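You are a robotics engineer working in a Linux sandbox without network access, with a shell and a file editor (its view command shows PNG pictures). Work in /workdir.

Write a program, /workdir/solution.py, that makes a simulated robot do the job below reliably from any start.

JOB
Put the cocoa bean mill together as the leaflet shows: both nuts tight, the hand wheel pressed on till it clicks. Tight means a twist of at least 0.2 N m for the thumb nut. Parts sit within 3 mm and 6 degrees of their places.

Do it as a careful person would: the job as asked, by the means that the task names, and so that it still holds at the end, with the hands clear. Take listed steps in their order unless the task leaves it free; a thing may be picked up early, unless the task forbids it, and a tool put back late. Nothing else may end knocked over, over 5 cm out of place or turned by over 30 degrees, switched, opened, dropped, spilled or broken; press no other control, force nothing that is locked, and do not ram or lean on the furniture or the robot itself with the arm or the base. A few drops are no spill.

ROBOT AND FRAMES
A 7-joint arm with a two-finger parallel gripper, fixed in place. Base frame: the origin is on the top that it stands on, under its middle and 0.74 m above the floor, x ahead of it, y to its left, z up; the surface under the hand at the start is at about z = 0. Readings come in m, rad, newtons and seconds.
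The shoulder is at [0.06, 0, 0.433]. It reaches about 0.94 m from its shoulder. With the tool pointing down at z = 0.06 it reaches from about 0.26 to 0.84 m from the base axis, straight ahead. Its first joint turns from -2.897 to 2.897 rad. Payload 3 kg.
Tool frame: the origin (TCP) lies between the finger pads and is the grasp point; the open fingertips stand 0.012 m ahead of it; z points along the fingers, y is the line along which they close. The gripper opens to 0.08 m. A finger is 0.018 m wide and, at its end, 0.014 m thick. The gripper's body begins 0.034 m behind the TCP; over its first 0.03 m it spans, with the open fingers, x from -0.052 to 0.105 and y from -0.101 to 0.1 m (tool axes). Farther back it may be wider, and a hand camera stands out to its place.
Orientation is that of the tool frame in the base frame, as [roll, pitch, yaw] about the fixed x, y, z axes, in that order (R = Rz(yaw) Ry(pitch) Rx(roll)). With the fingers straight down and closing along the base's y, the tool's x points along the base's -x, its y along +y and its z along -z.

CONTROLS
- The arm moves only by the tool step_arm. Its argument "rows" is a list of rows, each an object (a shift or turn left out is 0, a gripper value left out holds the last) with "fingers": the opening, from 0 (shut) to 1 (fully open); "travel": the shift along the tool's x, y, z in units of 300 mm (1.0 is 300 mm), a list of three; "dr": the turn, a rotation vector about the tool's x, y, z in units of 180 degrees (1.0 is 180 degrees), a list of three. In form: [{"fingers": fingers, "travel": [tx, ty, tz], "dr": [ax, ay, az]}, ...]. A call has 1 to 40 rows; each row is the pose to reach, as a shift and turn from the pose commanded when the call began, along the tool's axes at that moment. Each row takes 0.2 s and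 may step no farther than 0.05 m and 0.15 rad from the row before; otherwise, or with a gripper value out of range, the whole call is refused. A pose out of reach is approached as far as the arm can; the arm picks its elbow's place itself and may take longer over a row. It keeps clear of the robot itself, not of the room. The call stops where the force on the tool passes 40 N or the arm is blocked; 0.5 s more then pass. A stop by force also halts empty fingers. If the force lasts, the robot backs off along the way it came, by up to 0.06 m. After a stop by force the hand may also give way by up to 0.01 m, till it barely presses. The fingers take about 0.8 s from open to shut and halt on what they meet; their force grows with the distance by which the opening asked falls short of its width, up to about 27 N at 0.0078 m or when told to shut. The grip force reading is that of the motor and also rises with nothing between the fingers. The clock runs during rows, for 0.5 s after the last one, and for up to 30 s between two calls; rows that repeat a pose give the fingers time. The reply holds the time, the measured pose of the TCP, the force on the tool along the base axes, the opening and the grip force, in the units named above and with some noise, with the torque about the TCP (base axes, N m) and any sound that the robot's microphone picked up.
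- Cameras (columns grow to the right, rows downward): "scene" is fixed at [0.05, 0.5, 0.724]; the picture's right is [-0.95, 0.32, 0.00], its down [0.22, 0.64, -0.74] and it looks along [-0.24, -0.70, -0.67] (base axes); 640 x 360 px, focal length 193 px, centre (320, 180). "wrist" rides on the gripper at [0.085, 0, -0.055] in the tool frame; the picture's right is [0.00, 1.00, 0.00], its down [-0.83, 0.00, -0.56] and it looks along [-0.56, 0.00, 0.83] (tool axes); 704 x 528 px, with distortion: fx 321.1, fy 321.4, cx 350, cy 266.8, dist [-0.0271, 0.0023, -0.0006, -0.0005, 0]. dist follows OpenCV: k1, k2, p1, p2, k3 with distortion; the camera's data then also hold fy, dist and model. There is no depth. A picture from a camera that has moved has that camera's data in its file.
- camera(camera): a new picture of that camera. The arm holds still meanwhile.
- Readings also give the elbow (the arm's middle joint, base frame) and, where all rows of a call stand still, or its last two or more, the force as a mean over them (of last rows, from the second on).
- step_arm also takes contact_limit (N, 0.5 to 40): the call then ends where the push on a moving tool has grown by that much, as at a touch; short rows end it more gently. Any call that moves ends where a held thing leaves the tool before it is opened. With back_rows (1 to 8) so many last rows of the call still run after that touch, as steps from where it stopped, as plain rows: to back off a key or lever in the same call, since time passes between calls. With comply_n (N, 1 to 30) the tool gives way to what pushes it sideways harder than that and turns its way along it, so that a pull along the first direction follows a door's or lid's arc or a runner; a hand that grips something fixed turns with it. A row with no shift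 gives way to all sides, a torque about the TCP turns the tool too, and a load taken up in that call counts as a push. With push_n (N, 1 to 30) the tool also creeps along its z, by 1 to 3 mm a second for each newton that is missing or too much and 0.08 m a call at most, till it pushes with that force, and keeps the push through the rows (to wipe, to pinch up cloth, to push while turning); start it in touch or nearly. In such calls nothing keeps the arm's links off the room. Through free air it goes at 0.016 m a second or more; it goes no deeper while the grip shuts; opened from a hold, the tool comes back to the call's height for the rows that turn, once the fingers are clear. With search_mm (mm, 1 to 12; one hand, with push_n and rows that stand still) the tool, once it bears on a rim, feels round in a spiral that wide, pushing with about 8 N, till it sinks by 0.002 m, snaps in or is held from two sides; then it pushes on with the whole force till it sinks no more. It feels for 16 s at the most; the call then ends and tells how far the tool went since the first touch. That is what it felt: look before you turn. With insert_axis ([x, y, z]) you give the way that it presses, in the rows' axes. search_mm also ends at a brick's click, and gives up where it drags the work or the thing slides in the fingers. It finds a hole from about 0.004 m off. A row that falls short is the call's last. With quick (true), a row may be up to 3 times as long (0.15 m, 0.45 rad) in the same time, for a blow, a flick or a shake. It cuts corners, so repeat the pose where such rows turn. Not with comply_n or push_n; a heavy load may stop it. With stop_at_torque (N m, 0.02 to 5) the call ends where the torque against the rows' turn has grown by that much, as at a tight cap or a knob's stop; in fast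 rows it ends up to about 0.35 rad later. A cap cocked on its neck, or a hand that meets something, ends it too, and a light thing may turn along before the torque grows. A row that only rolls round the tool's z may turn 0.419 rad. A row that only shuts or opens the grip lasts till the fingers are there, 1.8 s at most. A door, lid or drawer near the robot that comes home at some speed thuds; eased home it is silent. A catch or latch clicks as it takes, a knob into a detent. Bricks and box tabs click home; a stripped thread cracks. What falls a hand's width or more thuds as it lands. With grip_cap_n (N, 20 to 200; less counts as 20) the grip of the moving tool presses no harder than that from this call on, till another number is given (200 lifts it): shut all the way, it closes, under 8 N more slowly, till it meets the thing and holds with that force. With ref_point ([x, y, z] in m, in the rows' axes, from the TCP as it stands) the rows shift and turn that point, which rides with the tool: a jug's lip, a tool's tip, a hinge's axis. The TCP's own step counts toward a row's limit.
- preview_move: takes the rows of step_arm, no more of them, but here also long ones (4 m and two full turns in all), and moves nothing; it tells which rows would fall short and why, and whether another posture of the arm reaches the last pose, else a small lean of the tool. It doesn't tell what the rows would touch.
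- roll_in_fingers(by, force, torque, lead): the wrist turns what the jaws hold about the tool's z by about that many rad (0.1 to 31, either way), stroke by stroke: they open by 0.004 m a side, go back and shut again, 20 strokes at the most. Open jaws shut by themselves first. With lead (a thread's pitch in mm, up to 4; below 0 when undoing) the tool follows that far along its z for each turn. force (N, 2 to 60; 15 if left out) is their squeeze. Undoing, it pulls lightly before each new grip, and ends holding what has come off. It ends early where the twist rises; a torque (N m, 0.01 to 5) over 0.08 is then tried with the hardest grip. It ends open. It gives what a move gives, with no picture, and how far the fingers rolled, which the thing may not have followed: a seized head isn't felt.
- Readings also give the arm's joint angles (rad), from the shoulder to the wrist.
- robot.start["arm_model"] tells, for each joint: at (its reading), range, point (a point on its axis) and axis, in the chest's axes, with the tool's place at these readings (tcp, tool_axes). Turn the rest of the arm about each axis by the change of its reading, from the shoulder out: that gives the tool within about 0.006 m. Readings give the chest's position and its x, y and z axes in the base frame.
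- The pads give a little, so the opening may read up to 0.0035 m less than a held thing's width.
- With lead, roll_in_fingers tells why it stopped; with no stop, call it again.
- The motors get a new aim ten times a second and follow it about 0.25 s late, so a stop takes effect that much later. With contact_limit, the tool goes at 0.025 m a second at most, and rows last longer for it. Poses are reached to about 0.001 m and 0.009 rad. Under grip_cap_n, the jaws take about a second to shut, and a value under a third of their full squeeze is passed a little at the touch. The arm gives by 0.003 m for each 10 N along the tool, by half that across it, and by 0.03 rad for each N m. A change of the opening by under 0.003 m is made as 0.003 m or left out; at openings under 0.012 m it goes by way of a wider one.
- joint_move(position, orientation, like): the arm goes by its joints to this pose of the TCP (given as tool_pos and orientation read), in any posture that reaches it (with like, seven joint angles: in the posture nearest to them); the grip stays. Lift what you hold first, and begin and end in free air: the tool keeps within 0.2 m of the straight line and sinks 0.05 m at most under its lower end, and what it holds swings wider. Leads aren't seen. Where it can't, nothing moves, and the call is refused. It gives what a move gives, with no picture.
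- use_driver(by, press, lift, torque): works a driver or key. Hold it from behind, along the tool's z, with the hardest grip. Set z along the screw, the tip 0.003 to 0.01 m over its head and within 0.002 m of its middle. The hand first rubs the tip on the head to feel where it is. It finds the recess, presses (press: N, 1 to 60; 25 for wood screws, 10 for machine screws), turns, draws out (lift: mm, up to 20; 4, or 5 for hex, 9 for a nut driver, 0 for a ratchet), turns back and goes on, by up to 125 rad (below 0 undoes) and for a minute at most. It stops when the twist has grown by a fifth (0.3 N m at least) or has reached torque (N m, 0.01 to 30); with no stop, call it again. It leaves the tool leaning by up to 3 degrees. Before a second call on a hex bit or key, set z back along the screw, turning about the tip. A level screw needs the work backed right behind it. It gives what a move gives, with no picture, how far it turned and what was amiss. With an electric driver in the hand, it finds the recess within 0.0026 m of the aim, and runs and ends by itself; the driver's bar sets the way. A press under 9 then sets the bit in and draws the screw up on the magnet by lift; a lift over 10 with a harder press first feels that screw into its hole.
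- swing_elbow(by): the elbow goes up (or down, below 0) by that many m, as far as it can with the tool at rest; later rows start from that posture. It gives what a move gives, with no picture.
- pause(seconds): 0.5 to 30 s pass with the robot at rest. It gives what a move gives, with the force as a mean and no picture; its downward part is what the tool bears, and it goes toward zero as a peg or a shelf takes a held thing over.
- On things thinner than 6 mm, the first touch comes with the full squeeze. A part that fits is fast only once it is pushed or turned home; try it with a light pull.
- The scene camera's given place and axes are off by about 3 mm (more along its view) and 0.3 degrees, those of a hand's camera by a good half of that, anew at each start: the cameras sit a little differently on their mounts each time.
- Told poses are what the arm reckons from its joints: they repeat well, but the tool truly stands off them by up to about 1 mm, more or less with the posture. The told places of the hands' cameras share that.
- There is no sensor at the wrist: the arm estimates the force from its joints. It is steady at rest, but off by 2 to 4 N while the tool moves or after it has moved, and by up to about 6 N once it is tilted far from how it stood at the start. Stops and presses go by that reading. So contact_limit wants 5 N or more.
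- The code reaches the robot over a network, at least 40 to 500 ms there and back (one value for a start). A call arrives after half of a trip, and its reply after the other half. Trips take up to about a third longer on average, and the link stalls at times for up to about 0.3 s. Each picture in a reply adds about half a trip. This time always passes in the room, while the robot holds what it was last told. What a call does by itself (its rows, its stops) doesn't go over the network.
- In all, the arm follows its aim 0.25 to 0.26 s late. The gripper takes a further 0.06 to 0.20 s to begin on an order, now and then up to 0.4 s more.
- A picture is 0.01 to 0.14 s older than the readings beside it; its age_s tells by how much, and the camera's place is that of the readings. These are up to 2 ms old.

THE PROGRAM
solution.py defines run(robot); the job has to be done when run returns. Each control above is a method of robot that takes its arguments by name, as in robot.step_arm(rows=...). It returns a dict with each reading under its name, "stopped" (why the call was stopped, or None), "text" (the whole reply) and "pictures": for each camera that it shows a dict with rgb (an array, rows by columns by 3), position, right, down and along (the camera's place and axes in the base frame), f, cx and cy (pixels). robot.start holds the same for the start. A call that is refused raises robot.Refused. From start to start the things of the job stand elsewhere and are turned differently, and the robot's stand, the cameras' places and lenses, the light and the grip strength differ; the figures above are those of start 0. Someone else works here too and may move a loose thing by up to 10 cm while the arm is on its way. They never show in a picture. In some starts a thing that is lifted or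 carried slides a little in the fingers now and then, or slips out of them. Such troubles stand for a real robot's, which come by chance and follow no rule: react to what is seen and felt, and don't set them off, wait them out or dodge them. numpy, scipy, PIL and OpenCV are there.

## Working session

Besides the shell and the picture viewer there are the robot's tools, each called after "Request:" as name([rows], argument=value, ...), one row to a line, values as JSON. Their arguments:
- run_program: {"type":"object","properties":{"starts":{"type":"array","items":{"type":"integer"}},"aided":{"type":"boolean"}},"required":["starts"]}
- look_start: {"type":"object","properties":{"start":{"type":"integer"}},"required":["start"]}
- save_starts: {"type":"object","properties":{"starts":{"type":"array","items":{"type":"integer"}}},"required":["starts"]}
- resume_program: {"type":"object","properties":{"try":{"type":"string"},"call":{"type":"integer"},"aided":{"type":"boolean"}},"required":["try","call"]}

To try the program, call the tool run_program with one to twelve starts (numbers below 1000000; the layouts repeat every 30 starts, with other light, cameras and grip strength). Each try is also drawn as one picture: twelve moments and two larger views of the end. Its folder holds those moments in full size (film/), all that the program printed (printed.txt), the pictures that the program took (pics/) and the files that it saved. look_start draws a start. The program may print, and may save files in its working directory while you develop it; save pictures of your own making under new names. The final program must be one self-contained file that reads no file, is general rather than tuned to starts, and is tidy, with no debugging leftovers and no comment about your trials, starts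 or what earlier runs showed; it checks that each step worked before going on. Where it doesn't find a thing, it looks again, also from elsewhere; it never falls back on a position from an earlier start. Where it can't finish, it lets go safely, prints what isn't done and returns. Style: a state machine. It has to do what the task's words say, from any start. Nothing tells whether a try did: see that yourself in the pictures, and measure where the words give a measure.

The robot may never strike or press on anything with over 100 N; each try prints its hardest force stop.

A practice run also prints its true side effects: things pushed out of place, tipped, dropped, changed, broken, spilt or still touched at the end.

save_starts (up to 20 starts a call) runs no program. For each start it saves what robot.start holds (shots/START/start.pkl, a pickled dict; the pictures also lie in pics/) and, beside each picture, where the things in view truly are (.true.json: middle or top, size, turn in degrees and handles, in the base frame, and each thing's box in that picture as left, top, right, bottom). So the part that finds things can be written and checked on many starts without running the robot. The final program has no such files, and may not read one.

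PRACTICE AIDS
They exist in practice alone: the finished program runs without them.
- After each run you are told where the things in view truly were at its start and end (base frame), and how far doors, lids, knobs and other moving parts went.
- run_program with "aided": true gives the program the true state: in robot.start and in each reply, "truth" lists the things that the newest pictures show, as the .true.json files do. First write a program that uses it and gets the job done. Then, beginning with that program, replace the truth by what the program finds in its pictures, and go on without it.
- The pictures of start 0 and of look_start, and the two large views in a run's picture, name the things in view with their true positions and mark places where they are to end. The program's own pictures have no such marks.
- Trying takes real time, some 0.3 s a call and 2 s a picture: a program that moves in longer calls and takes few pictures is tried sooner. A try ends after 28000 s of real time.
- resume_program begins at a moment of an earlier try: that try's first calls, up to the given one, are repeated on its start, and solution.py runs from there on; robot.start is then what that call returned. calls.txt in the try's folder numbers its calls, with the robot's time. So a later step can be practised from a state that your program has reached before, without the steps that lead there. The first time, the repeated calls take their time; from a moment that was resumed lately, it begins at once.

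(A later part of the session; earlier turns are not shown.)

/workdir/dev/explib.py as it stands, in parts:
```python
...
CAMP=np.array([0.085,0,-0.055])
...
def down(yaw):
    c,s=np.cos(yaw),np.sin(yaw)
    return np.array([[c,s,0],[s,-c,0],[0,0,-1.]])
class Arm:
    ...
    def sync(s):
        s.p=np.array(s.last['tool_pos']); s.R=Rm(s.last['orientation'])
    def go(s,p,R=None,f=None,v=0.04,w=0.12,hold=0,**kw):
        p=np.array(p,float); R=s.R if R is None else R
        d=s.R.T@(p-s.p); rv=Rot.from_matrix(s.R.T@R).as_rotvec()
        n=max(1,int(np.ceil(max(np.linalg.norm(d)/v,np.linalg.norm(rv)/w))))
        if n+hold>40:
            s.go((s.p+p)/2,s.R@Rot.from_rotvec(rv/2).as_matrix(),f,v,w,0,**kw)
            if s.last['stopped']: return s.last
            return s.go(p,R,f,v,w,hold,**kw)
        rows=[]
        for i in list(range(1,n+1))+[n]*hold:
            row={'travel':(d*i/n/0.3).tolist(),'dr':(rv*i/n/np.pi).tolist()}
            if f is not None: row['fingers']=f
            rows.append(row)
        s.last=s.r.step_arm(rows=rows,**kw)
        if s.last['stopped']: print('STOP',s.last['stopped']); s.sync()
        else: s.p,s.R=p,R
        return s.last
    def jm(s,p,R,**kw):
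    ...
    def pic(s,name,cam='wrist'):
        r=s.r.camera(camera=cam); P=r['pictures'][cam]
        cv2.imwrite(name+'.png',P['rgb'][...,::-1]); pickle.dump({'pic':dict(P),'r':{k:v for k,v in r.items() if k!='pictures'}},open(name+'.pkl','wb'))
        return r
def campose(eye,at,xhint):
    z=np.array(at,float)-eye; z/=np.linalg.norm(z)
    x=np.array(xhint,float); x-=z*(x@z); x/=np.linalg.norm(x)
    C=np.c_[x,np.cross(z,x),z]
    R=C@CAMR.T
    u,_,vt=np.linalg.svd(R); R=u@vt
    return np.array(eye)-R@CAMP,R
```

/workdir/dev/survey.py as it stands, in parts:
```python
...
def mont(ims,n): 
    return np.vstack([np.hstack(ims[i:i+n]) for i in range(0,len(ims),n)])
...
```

View /workdir/tmp/a.png

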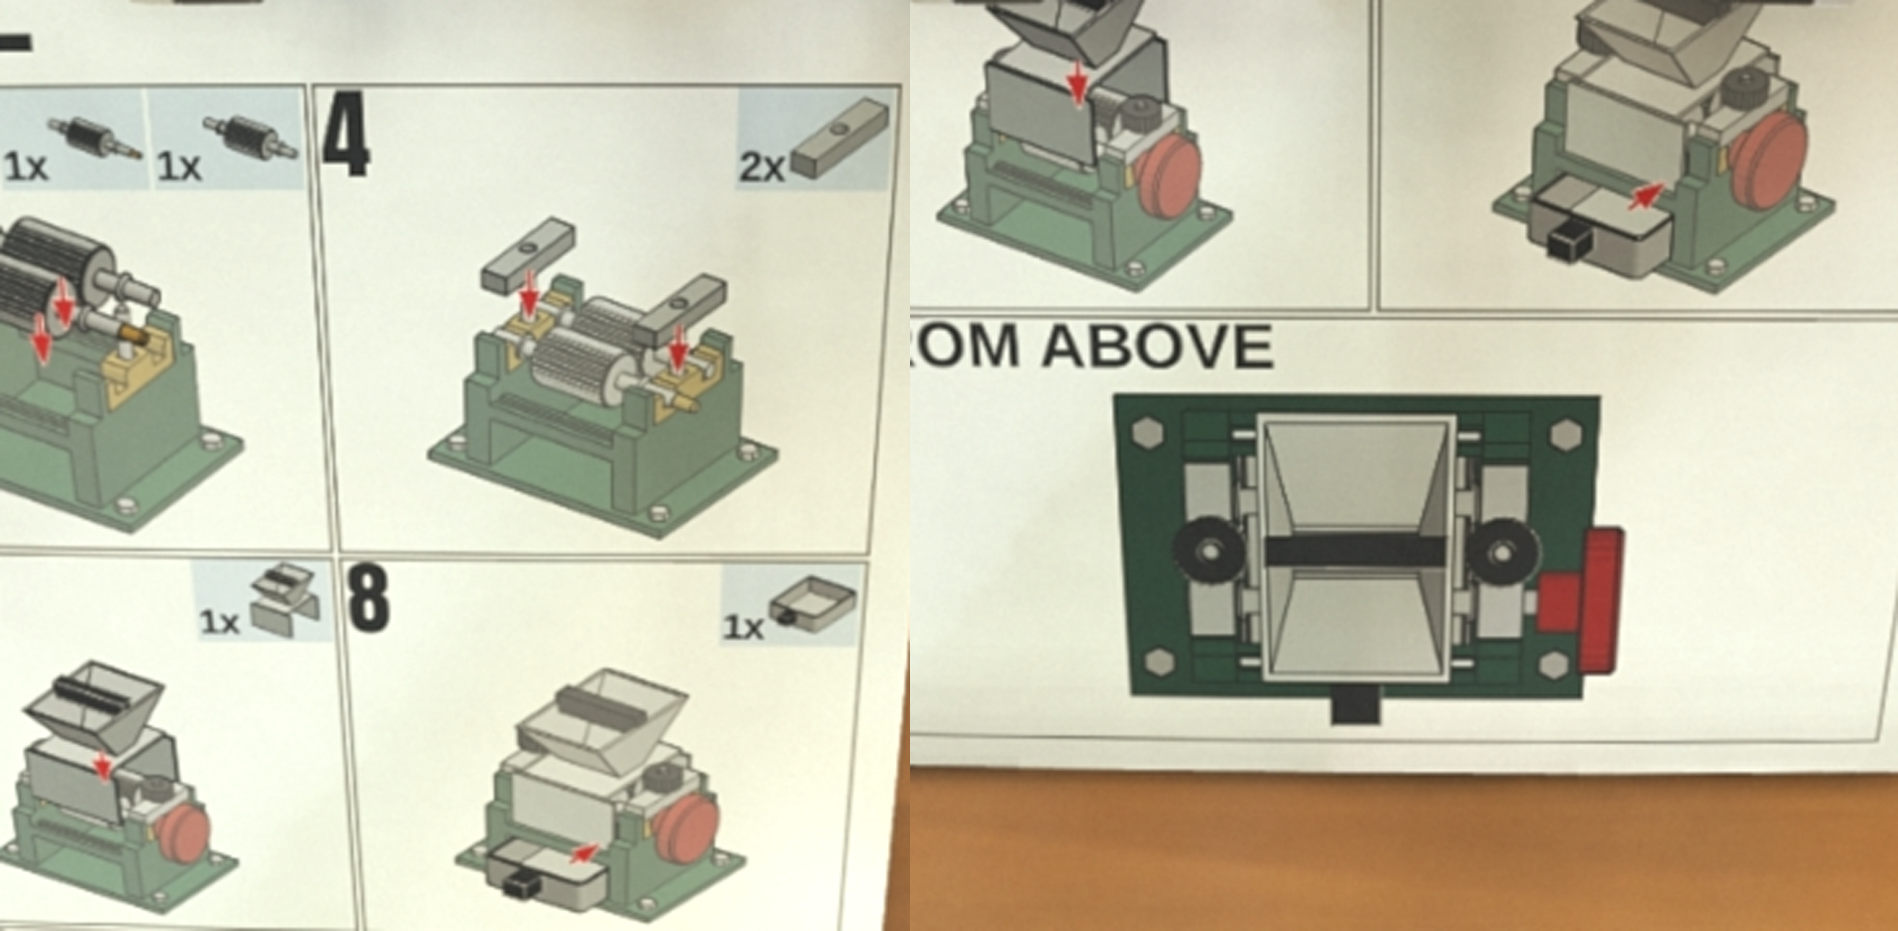

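```bash
cd /workdir; cat > dev/layouts.py <<'E'
import pickle, json, numpy as np, cv2
for s in range(30):
    d=pickle.load(open(f'shots/{s}/start.pkl','rb'))
    th=json.load(open(f'shots/{s}/pics/000_scene.true.json'))['things']
    p=d['pictures']
    def pol(t): return '%s r%.2f a%d'%(t['name'].split()[-1][:3],np.hypot(t['centre'][0]-0.06,t['centre'][1]),np.degrees(np.arctan2(t['centre'][1],t['centre'][0]-0.06)))
    print(s,np.round(d['tool_pos'],2),' | '.join(pol(t) for t in th))
E
python3 dev/layouts.py; head -c 2700 runs/004_start0/printed.txt | head -c 700
```

```text
0 [0.45 0.17 0.35] blo r0.32 a-22 | bar r0.48 a2 | blo r0.22 a-16 | bar r0.50 a-30 | rol r0.23 a20 | rol r0.27 a31 | hop r0.81 a-34 | pan r0.74 a-18 | nut r0.59 a-11 | nut r0.51 a-3 | whe r0.64 a-26 | lea r0.60 a16 | res r0.25 a27
1 [0.31 0.37 0.32] blo r0.52 a6 | bar r0.43 a-4 | blo r0.45 a45 | bar r0.39 a54 | rol r0.25 a-10 | rol r0.19 a-7 | hop r0.86 a29 | pan r0.60 a45 | nut r0.32 a26 | nut r0.59 a24 | whe r0.52 a18 | lea r0.54 a70
2 [ 0.46 -0.07  0.35] blo r0.42 a13 | bar r0.47 a4 | blo r0.26 a-24 | bar r0.21 a53 | rol r0.21 a15 | rol r0.19 a33 | hop r0.81 a36 | pan r0.59 a33 | nut r0.64 a18 | whe r0.50 a20 | res r0.19 a23
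3 [0.47 0.22 0.29] blo r0.61 a42 | blo r0.42 a8 | rol r0.32 a54 | rol r0.37 a60 | hop r0.87 a26 | pan r0.52 a50 | nut r0.72 a29 | nut r0.49 a14 | whe r0.63 a22 | res r0.34 a58 | lea r0.73 a52
4 [0.04 0.38 0.39] blo r0.44 a30 | bar r0.55 a85 | blo r0.55 a68 | bar r0.61 a62 | rol r0.73 a74 | rol r0.75 a69 | hop r0.26 a-11 | pan r0.35 a16 | nut r0.53 a46 | nut r0.24 a64 | whe r0.30 a52
5 [0.19 0.49 0.34] blo r0.68 a83 | bar r0.45 a77 | blo r0.67 a63 | bar r0.66 a75 | rol r0.77 a76 | rol r0.81 a73 | hop r0.47 a51 | pan r0.39 a92 | nut r0.26 a59 | nut r0.15 a38 | whe r0.31 a20 | res r0.79 a75
6 [0.32 0.34 0.35] blo r0.34 a29 | bar r0.36 a56 | blo r0.35 a15 | bar r0.37 a45 | rol r0.29 a75 | rol r0.35 a75 | hop r0.78 a28 | pan r0.56 a9 | nut r0.51 a53 | nut r0.48 a45 | whe r0.62 a22 | lea r0.69 a53 | res r0.32 a75
7 [0.2  0.42 0.3 ] blo r0.32 a22 | bar r0.54 a55 | blo r0.36 a36 | bar r0.45 a50 | rol r0.29 a60 | rol r0.35 a61 | hop r0.66 a15 | pan r0.65 a37 | nut r0.41 a18 | nut r0.56 a18 | whe r0.74 a24 | res r0.32 a61 | lea r0.73 a52
8 [ 0.48 -0.02  0.36] blo r0.31 a34 | bar r0.60 a43 | blo r0.34 a57 | bar r0.45 a58 | rol r0.30 a90 | rol r0.36 a85 | hop r0.87 a15 | pan r0.83 a32 | nut r0.73 a27 | nut r0.26 a34 | whe r0.38 a22
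9 [0.34 0.35 0.37] blo r0.40 a36 | bar r0.56 a20 | blo r0.54 a29 | bar r0.49 a4 | rol r0.75 a41 | rol r0.73 a36 | hop r0.32 a-45 | pan r0.35 a-15 | nut r0.58 a14 | nut r0.31 a3 | whe r0.42 a48
10 [0.51 0.23 0.3 ] blo r0.35 a37 | bar r0.33 a19 | blo r0.44 a-14 | bar r0.43 a16 | rol r0.61 a19 | rol r0.65 a14 | hop r0.31 a-33 | pan r0.35 a-80 | nut r0.25 a-94 | nut r0.14 a-11 | whe r0.25 a26 | res r0.64 a17
11 [0.44 0.14 0.38] blo r0.67 a23 | bar r0.25 a68 | blo r0.33 a49 | bar r0.43 a48 | rol r0.22 a0 | rol r0.20 a16 | hop r0.87 a29 | pan r0.72 a41 | nut r0.40 a10 | nut r0.37 a32 | whe r0.59 a37 | res r0.21 a6
12 [0.42 0.24 0.39] blo r0.34 a30 | bar r0.47 a46 | blo r0.40 a48 | bar r0.61 a19 | rol r0.25 a-4 | rol r0.18 a0 | hop r0.87 a40 | pan r0.70 a48 | nut r0.65 a12 | nut r0.76 a23 | whe r0.73 a32 | lea r0.50 a73
13 [0.22 0.45 0.31] blo r0.59 a81 | bar r0.37 a31 | blo r0.80 a67 | bar r0.43 a88 | rol r0.65 a65 | rol r0.70 a61 | hop r0.37 a3 | pan r0.16 a15 | nut r0.53 a68 | nut r0.25 a67 | whe r0.31 a45 | res r0.67 a64 | lea r0.66 a38
14 [ 0.26 -0.41  0.3 ] blo r0.84 a-26 | bar r0.60 a-16 | blo r0.73 a-7 | bar r0.70 a-28 | rol r0.76 a-16 | rol r0.79 a-21 | hop r0.23 a-19 | pan r0.29 a-72 | nut r0.58 a-40 | whe r0.46 a-10 | lea r0.74 a-50
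15 [-0.06  0.49  0.35] blo r0.80 a60 | bar r0.78 a68 | blo r0.61 a57 | bar r0.55 a48 | rol r0.70 a82 | rol r0.70 a77 | hop r0.29 a10 | pan r0.40 a39 | nut r0.48 a82 | nut r0.24 a89 | whe r0.33 a73
16 [ 0.48 -0.03  0.33] blo r0.61 a43 | bar r0.42 a19 | blo r0.33 a13 | rol r0.37 a54 | rol r0.43 a56 | hop r0.56 a3 | pan r0.83 a8 | nut r0.57 a18 | whe r0.84 a23
17 [ 0.48 -0.05  0.33] blo r0.61 a7 | bar r0.33 a-7 | bar r0.47 a33 | rol r0.31 a42 | rol r0.35 a51 | hop r0.87 a6 | pan r0.71 a4 | nut r0.46 a2 | whe r0.60 a24
18 [ 0.46 -0.17  0.37] blo r0.34 a3 | bar r0.44 a-32 | blo r0.28 a-14 | bar r0.27 a11 | rol r0.28 a-48 | rol r0.23 a-38 | hop r0.85 a-4 | pan r0.69 a-1 | nut r0.54 a8 | nut r0.73 a-15 | whe r0.53 a-26 | res r0.25 a-45
19 [ 0.26 -0.32  0.39] blo r0.30 a-26 | bar r0.59 a-26 | blo r0.39 a-9 | bar r0.56 a-12 | rol r0.29 a10 | rol r0.34 a18 | hop r0.85 a-20 | pan r0.67 a-27 | nut r0.63 a-39 | nut r0.75 a-15 | whe r0.59 a-50
20 [0.46 0.16 0.3 ] blo r0.65 a19 | bar r0.81 a17 | blo r0.55 a3 | bar r0.69 a41 | rol r0.75 a33 | rol r0.78 a28 | hop r0.32 a-32 | pan r0.16 a19 | nut r0.55 a35 | nut r0.28 a1 | whe r0.33 a28 | lea r0.74 a-2
21 [0.43 0.12 0.37] blo r0.62 a21 | bar r0.38 a19 | blo r0.56 a42 | bar r0.27 a26 | hop r0.50 a10 | pan r0.79 a26 | nut r0.69 a34 | nut r0.61 a46 | whe r0.62 a3
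22 [ 0.   -0.46  0.34] blo r0.48 a-51 | bar r0.31 a-67 | blo r0.63 a-62 | bar r0.38 a-32 | rol r0.21 a-38 | rol r0.24 a-23 | hop r0.85 a-74 | pan r0.75 a-83 | nut r0.48 a-82 | nut r0.50 a-89 | whe r0.62 a-73
23 [0.46 0.12 0.32] blo r0.84 a-34 | bar r0.66 a-4 | blo r0.68 a-35 | bar r0.52 a-15 | rol r0.73 a-19 | rol r0.77 a-23 | hop r0.19 a-23 | pan r0.39 a-65 | nut r0.63 a-33 | whe r0.31 a-96
24 [0.47 0.12 0.29] blo r0.22 a31 | bar r0.56 a-33 | blo r0.34 a17 | bar r0.37 a6 | rol r0.22 a-9 | rol r0.25 a4 | hop r0.80 a-25 | pan r0.67 a-16 | nut r0.35 a-14 | nut r0.65 a-25 | whe r0.69 a-38 | lea r0.65 a10 | res r0.23 a-1
25 [ 0.48 -0.07  0.33] blo r0.45 a7 | bar r0.52 a16 | blo r0.34 a13 | bar r0.44 a46 | rol r0.25 a52 | rol r0.31 a58 | hop r0.79 a0 | pan r0.67 a24 | nut r0.55 a24 | nut r0.80 a26 | whe r0.58 a4
26 [ 0.38 -0.32  0.3 ] blo r0.34 a-30 | bar r0.68 a-35 | blo r0.50 a-40 | bar r0.45 a-9 | rol r0.22 a-5 | rol r0.28 a0 | hop r0.80 a-44 | pan r0.85 a-27 | nut r0.62 a-41 | nut r0.66 a-30 | whe r0.57 a-16 | res r0.25 a-2
27 [0.42 0.23 0.34] blo r0.24 a-5 | bar r0.50 a27 | blo r0.83 a26 | bar r0.43 a-7 | rol r0.65 a20 | rol r0.67 a15 | hop r0.38 a-54 | pan r0.32 a-27 | nut r0.45 a36 | nut r0.25 a-57 | whe r0.31 a29 | res r0.66 a17
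28 [0.45 0.09 0.32] blo r0.42 a-35 | bar r0.57 a-14 | rol r0.30 a16 | hop r0.83 a-39 | pan r0.70 a-24 | nut r0.79 a-28 | nut r0.50 a-37 | res r0.27 a14
29 [-0.04 -0.4   0.31] blo r0.43 a-78 | bar r0.32 a-69 | blo r0.63 a-62 | bar r0.40 a-49 | rol r0.22 a-35 | rol r0.26 a-24 | hop r0.87 a-74 | pan r0.72 a-75 | nut r0.62 a-55 | nut r0.75 a-87 | whe r0.64 a-84
dict_keys(['stopped', 'text', 'clock', 'tool_pos', 'orientation', 'wrist_force', 'moment', 'grip_width', 'grip_force', 'joint angles', 'elbow', 'chest position', 'chest axes', 'truth', 'pictures', 'arm_model'])
[{'name': 'brass bearing block', 'centre': [0.352, -0.122, 0.009], 'size': [0.016, 0.066, 0.018], 'yaw': -173.0, 'tilt': 0, 'foot_top_z': [0.0, 0.018]}, {'name': 'clamp bar', 'centre': [0.54, 0.017, 0.006], 'size': [0.016, 0.066, 0.012], 'yaw': 151.0, 'tilt': 0, 'foot_top_z': [0.0, 0.012]}, {'name': 'brass bearing block', 'centre': [0.271, -0.062, 0.009], 'size': [0.016, 0.066, 0.018], 'yaw': 96.0, 'tilt': 0, 'foot_top_z': [0.0, 0.018]}, {'name': 'clamp bar', 'centre': [0.491, -0.257,
```

```bash
cd /workdir; cat > dev/kin.py <<'E'
import pickle, numpy as np
from scipy.spatial.transform import Rotation as Rot
for s in (0,1,4,14):
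    d=pickle.load(open(f'shots/{s}/start.pkl','rb')); m=d['arm_model']
    at=np.array(m['at']); P=np.array(m['point']); A=np.array(m['axis']); 
    tcp=np.array(m['tcp']); R=np.array(m['tool_axes']).T
    # bring to zero configuration
    for i in range(6,-1,-1):
        Q=Rot.from_rotvec(-A[i]/np.linalg.norm(A[i])*at[i]).as_matrix()
        tcp=P[i]+Q@(tcp-P[i]); R=Q@R
        for j in range(i+1,7): P[j]=P[i]+Q@(P[j]-P[i]); A[j]=Q@A[j]
    np.set_printoptions(suppress=True,precision=4)
    if s<2: print(np.c_[P,A]); 
    print(tcp); print(R.round(3).tolist(), d['chest position'], m['range'][0])
E
python3 dev/kin.py
cat dev/explib.py > solution.py; cat >> solution.py <<'E'
def run(robot):
    A=Arm(robot)
    def view(name,at,yaw,dist,elev):
        # camera looks at 'at' from azimuth yaw, elevation elev
        at=np.array(at,float); y=np.radians(yaw); e=np.radians(elev)
        eye=at+dist*np.array([np.cos(y)*np.cos(e),np.sin(y)*np.cos(e),np.sin(e)])
        p,R=campose(eye,at,[np.sin(y),-np.cos(y),0])
        R2=R@Rot.from_rotvec([0,-0.2,0]).as_matrix()
        p=eye-R2@CAMP
        r=A.go(p,R2,hold=1); r=A.pic(name)
        print(name,np.round(p,3),r['tool_pos'],r['joint angles'])
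    F=[0.495,-0.122,0.05]
    A.go([0.45,0.0,0.33]); 
    k=0
    for yaw,dist,el in [(140,0.25,70),(95,0.25,70),(140,0.19,88),(185,0.24,65),(230,0.22,88),(230,0.24,65),(230,0.22,42),(275,0.24,65),(320,0.24,65),(320,0.22,45),(355,0.25,70),(275,0.22,45),(185,0.24,50)]:
        view('f%02d'%k,F,yaw,dist,el); k+=1
    A.go([0.45,-0.2,0.3],down(np.pi))
    for n,at,d in [('hop',[0.728,-0.461,0.054],0.24),('pan',[0.76,-0.239,0.015],0.19),('wheel',[0.638,-0.284,0.015],0.17),('bar',[0.491,-0.257,0.006],0.17),('nut',[0.639,-0.114,0.008],0.16),('blk',[0.352,-0.122,0.009],0.17),('rol',[0.279,0.112,0.02],0.19)]:
        a=np.degrees(np.arctan2(at[1],at[0]-0.06))+180
        for j,(dy,el) in enumerate([(0,88),(0,50),(70,60),(-60,60)]):
            if n in('blk','rol') and j==1: dy,el=120,65
            if n=='nut' and j>1: continue
            if n=='blk' and j>0: d=0.2
            view(n+str(j),at,a+dy,d,el)
        A.go(A.p+[0,0,0.1],down(np.radians(a)))
E
```

```text
[[ 0.06    0.      0.      0.      0.      1.    ]
 [ 0.06    0.      0.     -0.      1.      0.    ]
 [ 0.06    0.      0.3161 -0.     -0.      1.    ]
 [ 0.1425 -0.      0.316   0.0001  1.      0.    ]
 [ 0.0601 -0.0001  0.7     0.0001 -0.0001  1.    ]
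 [ 0.0601 -0.0001  0.7     0.0001  1.0001  0.0001]
 [-0.0279 -0.      0.8071 -0.     -0.0001  1.    ]]
[-0.028  -0.      0.9071]
[[1.0, 0.0, -0.0], [-0.0, 1.0, -0.0], [0.0, 0.0, 1.0]] [0.0001, -0.0, 0.433] [-2.86234, 2.86234]
[[ 0.06    0.      0.      0.      0.      1.    ]
 [ 0.06    0.      0.      0.      1.      0.    ]
 [ 0.06    0.      0.3161  0.0001  0.      1.    ]
 [ 0.1425  0.      0.3161  0.0001  1.     -0.    ]
 [ 0.06   -0.      0.7002  0.0002  0.0001  1.    ]
 [ 0.06   -0.      0.7002 -0.      1.     -0.0001]
 [-0.028   0.      0.8072  0.0001 -0.      1.    ]]
[-0.028  -0.      0.9072]
[[1.0, -0.0, 0.0], [0.0, 1.0, -0.0], [-0.0, 0.0, 1.0]] [-0.0002, -0.0001, 0.4329] [-2.86234, 2.86234]
[-0.0279 -0.      0.907 ]
[[1.0, -0.0, -0.0], [0.0, 1.0, -0.0], [0.0, 0.0, 1.0]] [-0.0001, -0.0002, 0.4329] [-2.86234, 2.86234]
[-0.028  -0.      0.9071]
[[1.0, 0.0, 0.0], [-0.0, 1.0, -0.0], [-0.0, 0.0, 1.0]] [0.0, 0.0001, 0.433] [-2.86234, 2.86234]
```

Request:
run_program(starts=[0])

```text
start 0: the program crashed; ended at 4 s after 3 calls; force stops 0; side effects: none; picture: runs/005_start0/film.png
truly, at the start (base frame, m): brass bearing block middle [0.352, -0.122, 0.009], turned -173.0 degrees; clamp bar middle [0.54, 0.017, 0.006], turned 151.0 degrees; brass bearing block middle [0.271, -0.062, 0.009], turned 96.0 degrees; clamp bar middle [0.491, -0.257, 0.006], turned -115.0 degrees; drive roller middle [0.275, 0.079, 0.027], turned -113.0 degrees; idle roller middle [0.292, 0.144, 0.027], turned -113.0 degrees; bean hopper middle [0.728, -0.461, 0.054], turned 165.0 degrees; nib pan middle [0.76, -0.239, 0.015], turned 35.0 degrees; thumb nut middle [0.639, -0.114, 0.008], turned 38.0 degrees; thumb nut middle [0.566, -0.035, 0.008],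 turned -17.0 degrees; hand wheel middle [0.638, -0.284, 0.015], turned 40.0 degrees; leaflet middle [0.631, 0.169, 0.133], turned -40.0 degrees; roller rest middle [0.279, 0.112, 0.015], turned -23.0 degrees
truly, at the end (base frame, m): brass bearing block middle [0.352, -0.122, 0.009], turned -173.0 degrees; clamp bar middle [0.54, 0.017, 0.006], turned 151.0 degrees; brass bearing block middle [0.271, -0.062, 0.009], turned 96.0 degrees; clamp bar middle [0.491, -0.257, 0.006], turned -115.0 degrees; drive roller middle [0.275, 0.079, 0.027], turned -113.0 degrees; idle roller middle [0.292, 0.144, 0.027], turned -113.0 degrees; bean hopper middle [0.728, -0.461, 0.054], turned 165.0 degrees; nib pan middle [0.76, -0.239, 0.015], turned 35.0 degrees; thumb nut middle [0.639, -0.114, 0.008], turned 38.0 degrees; thumb nut middle [0.566, -0.035, 0.008], turned -17.0 degrees; hand wheel middle [0.638, -0.284, 0.015], turned 40.0 degrees; leaflet middle [0.631, 0.169, 0.133], turned -40.0 degrees; roller rest middle [0.279, 0.112, 0.015], turned -23.0 degrees
Traceback (most recent call last):
  File "solution.py", line 61, in run
    view('f%02d'%k,F,yaw,dist,el); k+=1
    ~~~~^^^^^^^^^^^^^^^^^^^^^^^^^
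  File "solution.py", line 56, in view
    print(name,np.round(p,3),r['tool_pos'],r['joint angles'])
                             ~^^^^^^^^^^^^
KeyError: 'tool_pos'
```

Request:
run_program(starts=[0], aided=true)

```text
start 0: the program ran to its end; ended at 137 s after 87 calls; force stops 3, the hardest at 133 N; side effects: none; picture: runs/006_start0/film.png
truly, at the start (base frame, m): brass bearing block middle [0.352, -0.122, 0.009], turned -173.0 degrees; clamp bar middle [0.54, 0.017, 0.006], turned 151.0 degrees; brass bearing block middle [0.271, -0.062, 0.009], turned 96.0 degrees; clamp bar middle [0.491, -0.257, 0.006], turned -115.0 degrees; drive roller middle [0.275, 0.079, 0.027], turned -113.0 degrees; idle roller middle [0.292, 0.144, 0.027], turned -113.0 degrees; bean hopper middle [0.728, -0.461, 0.054], turned 165.0 degrees; nib pan middle [0.76, -0.239, 0.015], turned 35.0 degrees; thumb nut middle [0.639, -0.114, 0.008], turned 38.0 degrees; thumb nut middle [0.566, -0.035, 0.008], turned -17.0 degrees; hand wheel middle [0.638, -0.284, 0.015], turned 40.0 degrees; leaflet middle [0.631, 0.169, 0.133], turned -40.0 degrees; roller rest middle [0.279, 0.112, 0.015], turned -23.0 degrees
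truly, at the end (base frame, m): brass bearing block middle [0.352, -0.122, 0.009], turned -173.0 degrees; clamp bar middle [0.54, 0.017, 0.006], turned 151.0 degrees; brass bearing block middle [0.271, -0.062, 0.009], turned 96.0 degrees; drive roller middle [0.275, 0.079, 0.027], turned -113.0 degrees; idle roller middle [0.292, 0.144, 0.027], turned -113.0 degrees; nib pan middle [0.76, -0.239, 0.015], turned 35.0 degrees; thumb nut middle [0.639, -0.114, 0.008], turned 38.0 degrees; thumb nut middle [0.566, -0.035, 0.008], turned -17.0 degrees; hand wheel middle [0.638, -0.284, 0.015], turned 40.0 degrees; roller rest middle [0.279, 0.112, 0.015], turned -23.0 degrees; leaflet middle [0.631, 0.169, 0.133], turned -40.0 degrees
7, 0.536, 2.056, -0.49, 0.394, -1.077]
pan3 [ 0.759 -0.235  0.136] [0.6418, -0.1644, 0.1491] [-0.035, 0.604, -0.216, 2.11, 0.049, 0.274, 0.976]
wheel0 [ 0.687 -0.308  0.103] [0.5839, -0.2486, 0.1125] [-0.447, 0.728, 0.009, 1.843, -0.042, 0.833, -0.106]
wheel1 [ 0.627 -0.279  0.118] [0.5203, -0.2289, 0.1209] [-0.667, 0.579, 0.171, 2.491, -0.016, -0.312, -0.222]
wheel2 [ 0.643 -0.28   0.118] [0.5354, -0.2273, 0.1224] [-1.096, 0.637, 0.511, 2.299, -0.6, 0.223, -1.028]
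wheel3 [ 0.638 -0.29   0.118] [0.5329, -0.2375, 0.1229] [-0.162, 0.555, -0.229, 2.351, 0.284, 0.082, 0.728]
bar0 [ 0.537 -0.285  0.094] [0.4352, -0.2488, 0.0896] [-0.545, 0.55, -0.031, 2.316, -0.04, 0.541, -0.159]
bar1 [ 0.481 -0.251  0.109] [0.3729, -0.2249, 0.0974] [0.213, 0.567, -0.628, 2.555, 2.347, 0.419, -2.224]
bar2 [ 0.496 -0.253  0.109] [0.3879, -0.2242, 0.0994] [0.297, 0.606, -0.714, 2.529, 1.632, 0.506, -2.74]
bar3 [ 0.491 -0.263  0.109] [0.3844, -0.235, 0.0996] [0.052, 0.567, -0.386, 2.478, 1.784, 0.094, -0.606]
STOP stopped in row 7: the force on the tool passed its limit at 133 N (the readings are from after the stop); the commanded pose is now the measured one
nut0 [ 0.692 -0.125  0.086] [0.5233, -0.1017, 0.1122] [0.426, 0.611, -0.559, 2.283, 0.536, 0.593, -0.452]
STOP stopped in row 2: the force on the tool passed its limit at 52 N (the readings are from after the stop); the commanded pose is now the measured one
nut1 [ 0.634 -0.113  0.103] [0.5245, -0.1024, 0.1119] [0.421, 0.606, -0.55, 2.297, 0.564, 0.552, -0.442]
STOP stopped in row 6: the force on the tool passed its limit at 74 N (the readings are from after the stop); the commanded pose is now the measured one
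blk0 [ 0.402 -0.143  0.097] [0.4051, -0.1429, 0.1001] [0.335, 0.553, -0.613, 2.478, 0.609, 0.663, -0.443]
blk1 [ 0.352 -0.119  0.139] [0.3522, -0.1195, 0.1388] [-0.38, 0.185, 0.065, 2.922, 0.351, 0.052, -2.365]
blk2 [ 0.346 -0.128  0.138] [0.3464, -0.1281, 0.1387] [-0.675, 0.215, 0.408, 2.871, 1.038, 0.03, -2.138]
blk3 [ 0.351 -0.113  0.138] [0.3517, -0.1132, 0.1384] [-0.162, 0.396, 0.014, 2.494, 2.601, -0.248, -1.325]
rol0 [0.327 0.136 0.128] [0.3354, 0.0429, 0.1679] [-0.066, 0.447, 0.316, 2.389, 2.85, -0.576, -2.786]
rol1 [0.273 0.116 0.141] [0.2771, 0.0409, 0.1735] [0.154, 0.009, 0.468, 3.009, 1.965, -0.07, -3.59]
rol2 [0.279 0.108 0.141] [0.2808, 0.0324, 0.1755] [0.552, -0.04, -0.086, 3.004, 2.135, 0.017, -3.039]
rol3 [0.276 0.114 0.141] [0.2807, 0.0336, 0.1748] [0.403, 0.005, -0.148, 2.894, 2.88, -0.009, -3.337]
```

```bash
cd /workdir; head -22 runs/006_start0/printed.txt; python3 -c "
import pickle
for n in ['f09','f10','hop0','hop1','pan0']:
    d=pickle.load(open('runs/006_start0/%s.pkl'%n,'rb'))['last']; print(n, d['stopped'], d.keys()); print(d['text'].split('clock')[0], d['text'].split('chest axes')[1][45:])
"
```

```text
f00 [ 0.493 -0.12   0.226] [0.4927, -0.1208, 0.2261] [0.045, 0.119, -0.309, 2.541, 0.11, 0.532, 0.342]
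f01 [ 0.495 -0.119  0.226] [0.4951, -0.1185, 0.2261] [0.101, 0.12, -0.358, 2.55, 0.175, 0.503, 1.075]
f02 [ 0.536 -0.156  0.158] [0.5354, -0.1563, 0.1586] [-0.147, 0.504, -0.204, 2.114, 0.286, 0.901, 0.136]
f03 [ 0.481 -0.123  0.216] [0.4804, -0.123, 0.2162] [-0.122, 0.101, -0.154, 2.632, 0.072, 0.37, -0.424]
f04 [ 0.529 -0.082  0.188] [0.5285, -0.082, 0.1888] [0.019, 0.328, -0.12, 2.32, -0.387, 0.744, -0.653]
f05 [ 0.486 -0.133  0.216] [0.4851, -0.1329, 0.2158] [-0.269, 0.122, -0.033, 2.592, 0.103, 0.417, -1.267]
f06 [ 0.454 -0.17   0.184] [0.4543, -0.1698, 0.1837] [-0.6, 0.204, 0.152, 2.581, 1.045, 0.461, -2.295]
f07 [ 0.496 -0.136  0.216] [0.4963, -0.1362, 0.2164] [-0.347, 0.15, 0.04, 2.538, 0.058, 0.466, -2.018]
f08 [ 0.506 -0.131  0.216] [0.5062, -0.131, 0.2164] [-0.415, 0.175, 0.122, 2.492, -0.017, 0.515, -2.723]
f09 [ 0.538 -0.158  0.187] [0.5372, -0.1583, 0.1871] [-0.489, 0.45, 0.133, 2.101, 0.086, 0.963, -2.866]
f10 [ 0.498 -0.122  0.226] [0.4978, -0.1219, 0.2266] [-0.499, 0.106, 0.218, 2.587, -0.037, 0.403, -3.302]
f11 [ 0.5   -0.178  0.187] [0.4998, -0.1774, 0.1872] [-0.578, 0.333, 0.112, 2.32, 0.433, 0.752, -2.482]
f12 [ 0.438 -0.127  0.207] [0.4385, -0.1271, 0.2073] [-0.393, 0.079, 0.237, 2.752, 1.208, 0.059, -1.445]
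hop0 [ 0.77  -0.49   0.212] [0.6851, -0.413, 0.2362] [-0.569, 1.269, -0.04, 0.487, 0.024, 1.653, -0.147]
hop1 [ 0.681 -0.429  0.211] [0.5878, -0.3667, 0.2247] [-0.703, 0.485, 0.112, 2.129, 0.22, 0.145, -0.377]
hop2 [ 0.705 -0.478  0.218] [0.6171, -0.4109, 0.2354] [-0.993, 0.661, 0.374, 1.724, -0.091, 0.691, -1.421]
hop3 [ 0.73  -0.432  0.218] [0.6361, -0.3623, 0.2361] [-0.293, 0.592, -0.278, 1.829, 0.138, 0.583, 0.881]
pan0 [ 0.811 -0.256  0.123] [0.6965, -0.1785, 0.1428] [-0.278, 0.876, 0.014, 1.459, -0.047, 1.07, -0.065]
pan1 [ 0.737 -0.231  0.133] [0.6184, -0.1649, 0.1446] [-0.398, 0.586, 0.089, 2.299, -0.059, -0.138, -0.099]
pan2 [ 0.758 -0.242  0.136] [0.6413, -0.1711, 0.1492] [-0.878, 0.7, 0.536, 2.056, -0.49, 0.394, -1.077]
pan3 [ 0.759 -0.235  0.136] [0.6418, -0.1644, 0.1491] [-0.035, 0.604, -0.216, 2.11, 0.049, 0.274, 0.976]
wheel0 [ 0.687 -0.308  0.103] [0.5839, -0.2486, 0.1125] [-0.447, 0.728, 0.009, 1.843, -0.042, 0.833, -0.106]
f09 None dict_keys(['stopped', 'text', 'clock', 'tool_pos', 'orientation', 'wrist_force', 'moment', 'grip_width', 'grip_force', 'joint angles', 'elbow', "joints allow a turn about the tool's z of", 'chest position', 'chest axes', 'truth'])
 0, 1.0]]
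f10 None dict_keys(['stopped', 'text', 'clock', 'tool_pos', 'orientation', 'wrist_force', 'moment', 'grip_width', 'grip_force', 'joint angles', 'elbow', "joints allow a turn about the tool's z of", 'chest position', 'chest axes', 'truth'])
 0, 1.0]]
hop0 None dict_keys(['stopped', 'text', 'clock', 'tool_pos', 'orientation', 'wrist_force', 'moment', 'grip_width', 'grip_force', 'joint angles', 'elbow', 'out of reach, approached as far as the arm can', "joints allow a turn about the tool's z of", 'chest position', 'chest axes', 'truth'])
 0, 1.0]]
hop1 None dict_keys(['stopped', 'text', 'clock', 'tool_pos', 'orientation', 'wrist_force', 'moment', 'grip_width', 'grip_force', 'joint angles', 'elbow', "joints allow a turn about the tool's z of", 'chest position', 'chest axes', 'truth'])
 0, 1.0]]
pan0 None dict_keys(['stopped', 'text', 'clock', 'tool_pos', 'orientation', 'wrist_force', 'moment', 'grip_width', 'grip_force', 'joint angles', 'elbow', "joints allow a turn about the tool's z of", 'chest position', 'chest axes', 'truth'])
 0, 1.0]]
```

```bash
cd /workdir; cat > dev/mont.py <<'E'
import sys, cv2, numpy as np
# usage: mont.py out ncol scale files...
out,n,sc=sys.argv[1],int(sys.argv[2]),float(sys.argv[3])
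ims=[]
for f in sys.argv[4:]:
    im=cv2.imread(f); im=cv2.resize(im,(int(704*sc),int(528*sc)),interpolation=cv2.INTER_AREA)
    cv2.putText(im,f.split('/')[-1][:-4],(3,14),0,0.5,(0,255,255),1); ims.append(im)
while len(ims)%n: ims.append(ims[0]*0)
cv2.imwrite(out,np.vstack([np.hstack(ims[i:i+n]) for i in range(0,len(ims),n)]))
E
python3 dev/mont.py tmp/a.png 4 0.65 runs/006_start0/f??.png runs/006_start0/hop[0-2].png
```

```text
(no output)
```

View /workdir/tmp/a.png

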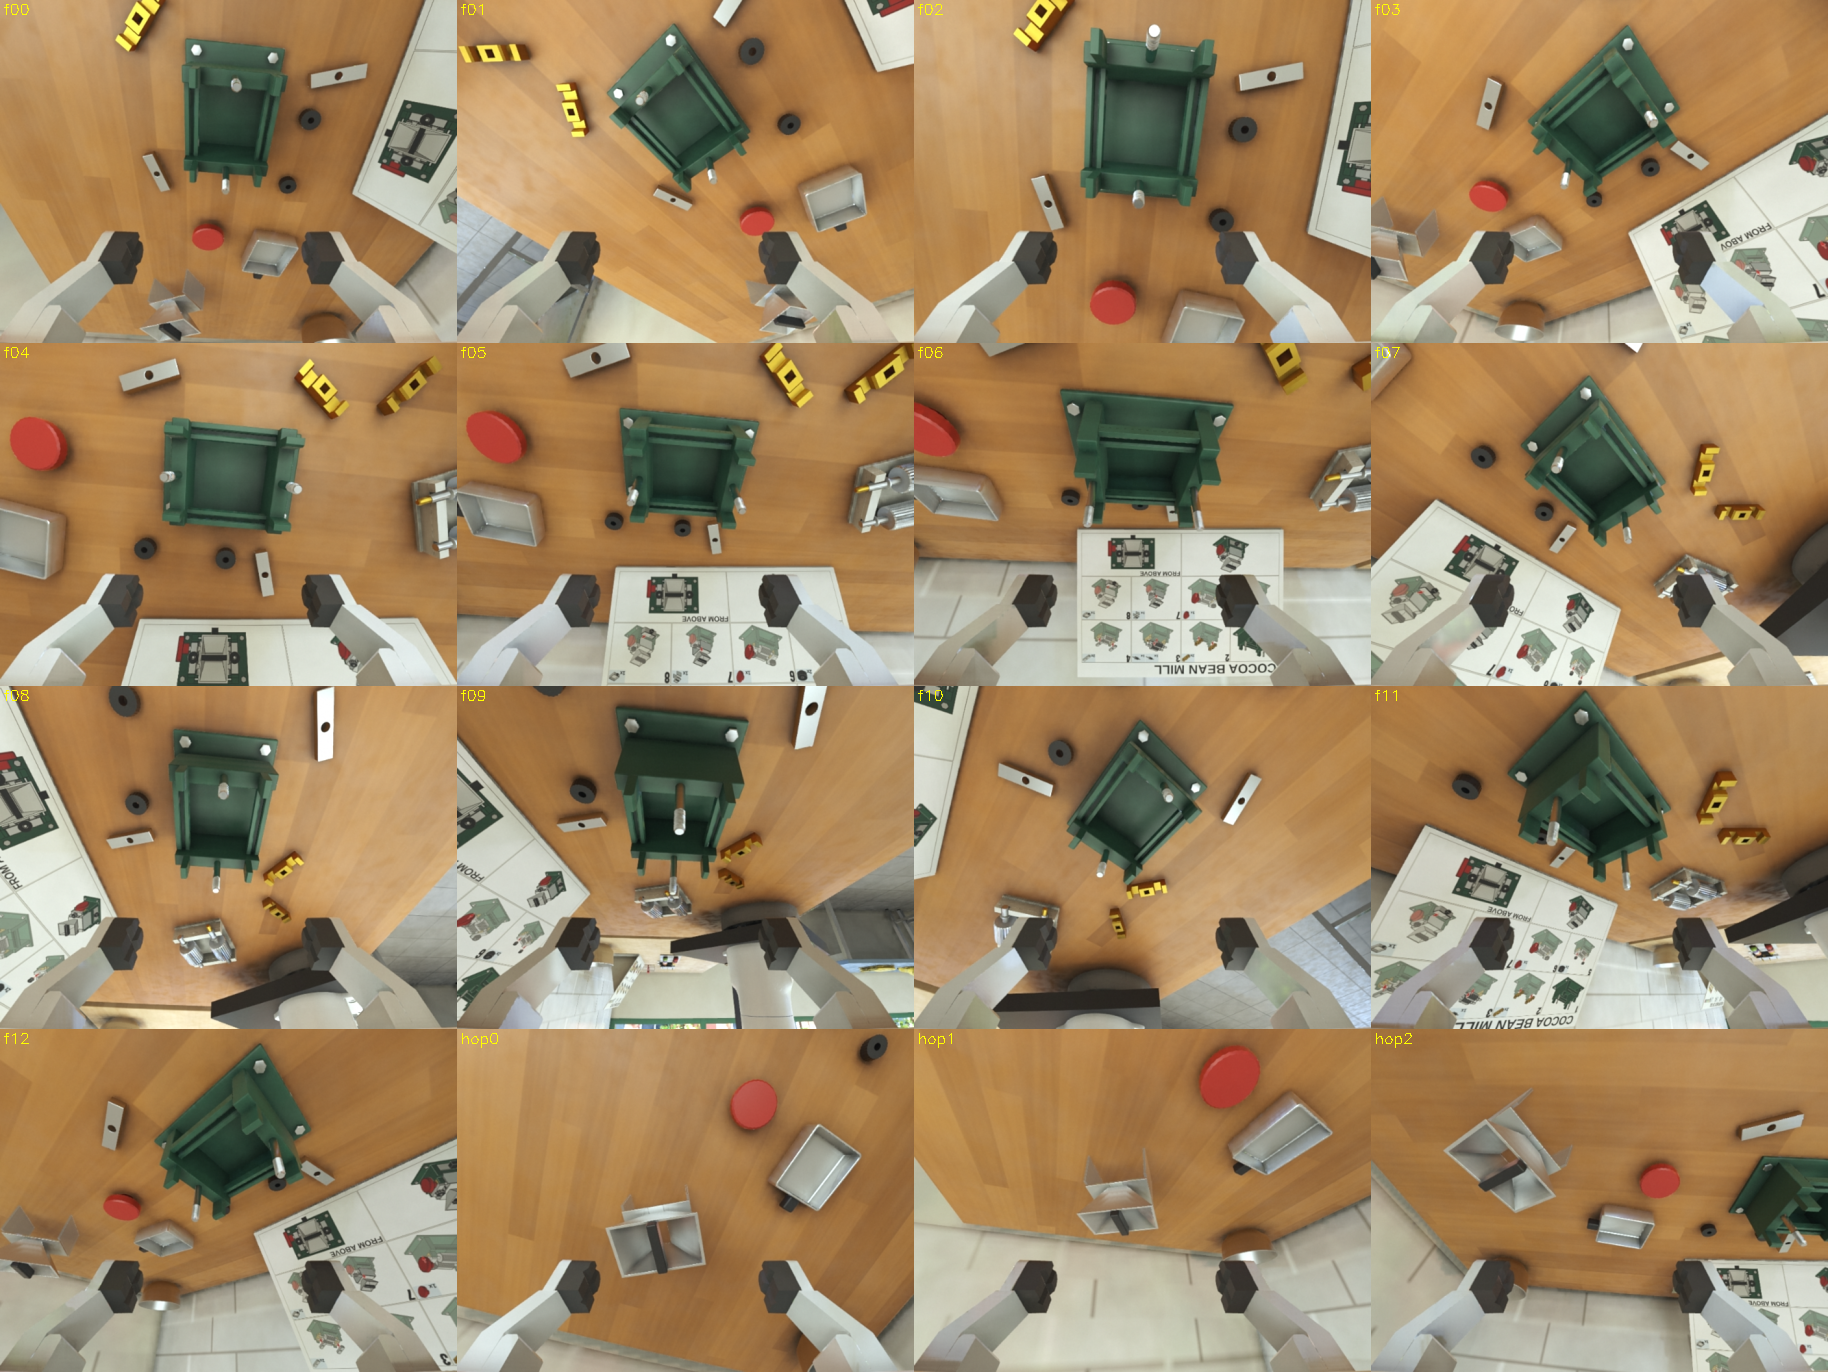

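```bash
cd /workdir; python3 -c "
import pickle
for n in ['hop0','rol0']:
    d=pickle.load(open('runs/006_start0/%s.pkl'%n,'rb'))['last']; print([l for l in d['text'].split('\n') if 'reach' in l or 'short' in l])
"
python3 - <<'E'
s=open('dev/explib.py').read()
s=s.replace("        else: s.p,s.R=p,R\n","        elif 'out of reach' in s.last['text'] or np.linalg.norm(p-s.last['tool_pos'])>0.01: print('SHORT',[l for l in s.last['text'].split('\\n') if 'reach' in l]); s.sync()\n        else: s.p,s.R=p,R\n")
open('dev/explib.py','w').write(s)
E
cat dev/explib.py > solution.py; cat >> solution.py <<'E'
def run(robot):
    A=Arm(robot)
    def view(name,at,yaw,dist,elev):
        at=np.array(at,float); y=np.radians(yaw); e=np.radians(elev)
        eye=at+dist*np.array([np.cos(y)*np.cos(e),np.sin(y)*np.cos(e),np.sin(e)])
        p,R=campose(eye,at,[np.sin(y),-np.cos(y),0])
        R2=R@Rot.from_rotvec([0,-0.2,0]).as_matrix()
        p=eye-R2@CAMP
        r=A.go(p,R2,hold=1); r2=A.pic(name)
        print(name,np.round(p,3),r['tool_pos'],r['joint angles'])
    T={}
    for t in robot.start['truth']: T.setdefault(t['name'],[]).append(t)
    L=[('hop',T['bean hopper'][0],0.2,[(0,85),(0,50),(70,55),(-60,55),(140,60)]),('pan',T['nib pan'][0],0.16,[(0,85),(0,50),(70,55),(-60,55),(140,60)]),
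       ('wheel',T['hand wheel'][0],0.15,[(0,85),(-60,50),(-80,35)]),('nut',T['thumb nut'][1],0.14,[(0,80),(-50,55)]),
       ('blk',T['brass bearing block'][0],0.16,[(0,80),(70,55),(-50,55)]),
       ('bar',T['clamp bar'][1],0.15,[(0,80),(-50,55)]),
       ('rol',T['drive roller'][0],0.17,[(0,85),(0,55),(70,55),(-60,55),(140,60)])]
    for n,t,d,vs in L:
        at=np.array(t['centre'])
        if n=='rol': at=(at+T['idle roller'][0]['centre'])/2
        a=np.degrees(np.arctan2(at[1],at[0]-0.06))+180
        A.go([A.p[0],A.p[1],0.28]); A.go([at[0],at[1],0.28],down(np.radians(a)))
        for j,(dy,el) in enumerate(vs):
            if dy==140: A.go([at[0],at[1],0.2],down(np.radians(a+30)))
            view(n+str(j),at,a+dy,d,el)
        A.go([at[0],at[1],0.28],down(np.radians(a+30)))
E
```

```text
['out of reach, approached as far as the arm can: row 9 (row 9: the arm is stretched; short by 0.007 m and 0.017 rad)']
['out of reach, approached as far as the arm can: row 6 (row 6: joint 5, 6 at its end (1 is at the shoulder); short by 0.034 m and 0.122 rad)']
```

Request:
run_program(starts=[9], aided=true)

```text
start 9: the program ran to its end; ended at 112 s after 74 calls; force stops 0; side effects: none; picture: runs/007_start9/film.png
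truly, at the start (base frame, m): brass bearing block middle [0.378, 0.238, 0.009], turned 169.0 degrees; clamp bar middle [0.584, 0.198, 0.006], turned -55.0 degrees; brass bearing block middle [0.526, 0.269, 0.009], turned -155.0 degrees; clamp bar middle [0.55, 0.04, 0.006], turned -45.0 degrees; drive roller middle [0.62, 0.495, 0.027], turned 105.0 degrees; idle roller middle [0.645, 0.434, 0.027], turned 105.0 degrees; bean hopper middle [0.281, -0.227, 0.054], turned 25.0 degrees; nib pan middle [0.393, -0.092, 0.015], turned 132.0 degrees; thumb nut middle [0.624, 0.151, 0.008], turned -106.0 degrees; thumb nut middle [0.369, 0.021, 0.008], turned -94.0 degrees; hand wheel middle [0.336, 0.313, 0.015], turned -32.0 degrees
truly, at the end (base frame, m): brass bearing block middle [0.378, 0.238, 0.009], turned 169.0 degrees; clamp bar middle [0.584, 0.198, 0.006], turned -55.0 degrees; brass bearing block middle [0.526, 0.269, 0.009], turned -155.0 degrees; clamp bar middle [0.55, 0.04, 0.006], turned -45.0 degrees; drive roller middle [0.62, 0.495, 0.027], turned 105.0 degrees; idle roller middle [0.645, 0.434, 0.027], turned 105.0 degrees; bean hopper middle [0.281, -0.227, 0.054], turned 25.0 degrees; nib pan middle [0.393, -0.092, 0.015], turned 132.0 degrees; hand wheel middle [0.336, 0.313, 0.015], turned -32.0 degrees; roller rest middle [0.637, 0.466, 0.015], turned -165.0 degrees; leaflet middle [0.72, 0.009, 0.133], turned -130.0 degrees
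796, -2.192, 1.326, 1.993]
SHORT ["out of reach, approached as far as the arm can: row 3 (row 3: the arm would meet the robot's body; short by 0.01 m and 0.07 rad)"]
SHORT ["out of reach, approached as far as the arm can: row 2 (row 2: the arm would meet the robot's body; short by 0.029 m and 0.0 rad)"]
blk0 [0.412 0.264 0.094] [0.4107, 0.2627, 0.0922] [2.738, -0.885, -2.232, 2.297, -1.086, 0.843, 0.709]
blk1 [0.377 0.241 0.104] [0.3762, 0.2402, 0.103] [2.396, -0.953, -2.182, 2.531, -1.545, 0.532, -0.332]
blk2 [0.381 0.237 0.104] [0.3797, 0.2365, 0.1032] [2.37, -1.103, -2.005, 2.571, -1.885, 1.044, 2.072]
bar0 [0.595 0.044 0.081] [0.5941, 0.0438, 0.08] [2.196, -1.265, -2.066, 1.927, -1.258, 1.187, 0.702]
bar1 [0.556 0.034 0.093] [0.5562, 0.0339, 0.0926] [2.086, -1.066, -2.117, 2.264, -1.728, 0.922, 1.977]
SHORT ['out of reach, approached as far as the arm can: row 10 (row 10: joint 1 at its end (1 is at the shoulder); short by 0.02 m and 0.0 rad)']
SHORT ['out of reach, approached as far as the arm can: row 1 (row 1: joint 1 at its end (1 is at the shoulder); short by 0.038 m and 0.07 rad)']
rol0 [0.671 0.496 0.118] [0.6192, 0.4072, 0.2779] [2.854, -1.443, -1.574, 1.517, -1.445, 1.574, 0.552]
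SHORT ['out of reach, approached as far as the arm can: row 1 (row 1: joint 1 at its end (1 is at the shoulder); short by 0.025 m and 0.035 rad)']
rol1 [0.63  0.463 0.131] [0.6217, 0.4107, 0.2638] [2.855, -1.457, -1.595, 1.522, -1.468, 1.538, 0.562]
SHORT ['out of reach, approached as far as the arm can: row 2 (row 2: joint 1 at its end (1 is at the shoulder); short by 0.005 m and 0.052 rad)']
rol2 [0.633 0.462 0.131] [0.624, 0.4175, 0.2447] [2.859, -1.506, -1.597, 1.518, -1.51, 1.503, 0.384]
SHORT ['out of reach, approached as far as the arm can: row 1 (row 1: joint 1 at its end (1 is at the shoulder); short by 0.006 m and 0.052 rad)']
rol3 [0.63  0.465 0.131] [0.6254, 0.418, 0.2397] [2.857, -1.51, -1.607, 1.52, -1.52, 1.487, 0.449]
SHORT ['out of reach, approached as far as the arm can: row 1 (row 1: joint 1 at its end (1 is at the shoulder); short by 0.015 m and 0.105 rad)']
SHORT ['out of reach, approached as far as the arm can: row 2 (row 2: joint 1 at its end (1 is at the shoulder); short by 0.007 m and 0.105 rad)']
rol4 [0.626 0.465 0.13 ] [0.6266, 0.4181, 0.2322] [2.857, -1.541, -1.595, 1.517, -1.546, 1.491, 0.318]
SHORT ['out of reach, approached as far as the arm can: row 1 (row 1: joint 1 at its end (1 is at the shoulder); short by 0.022 m and 0.105 rad)']
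```

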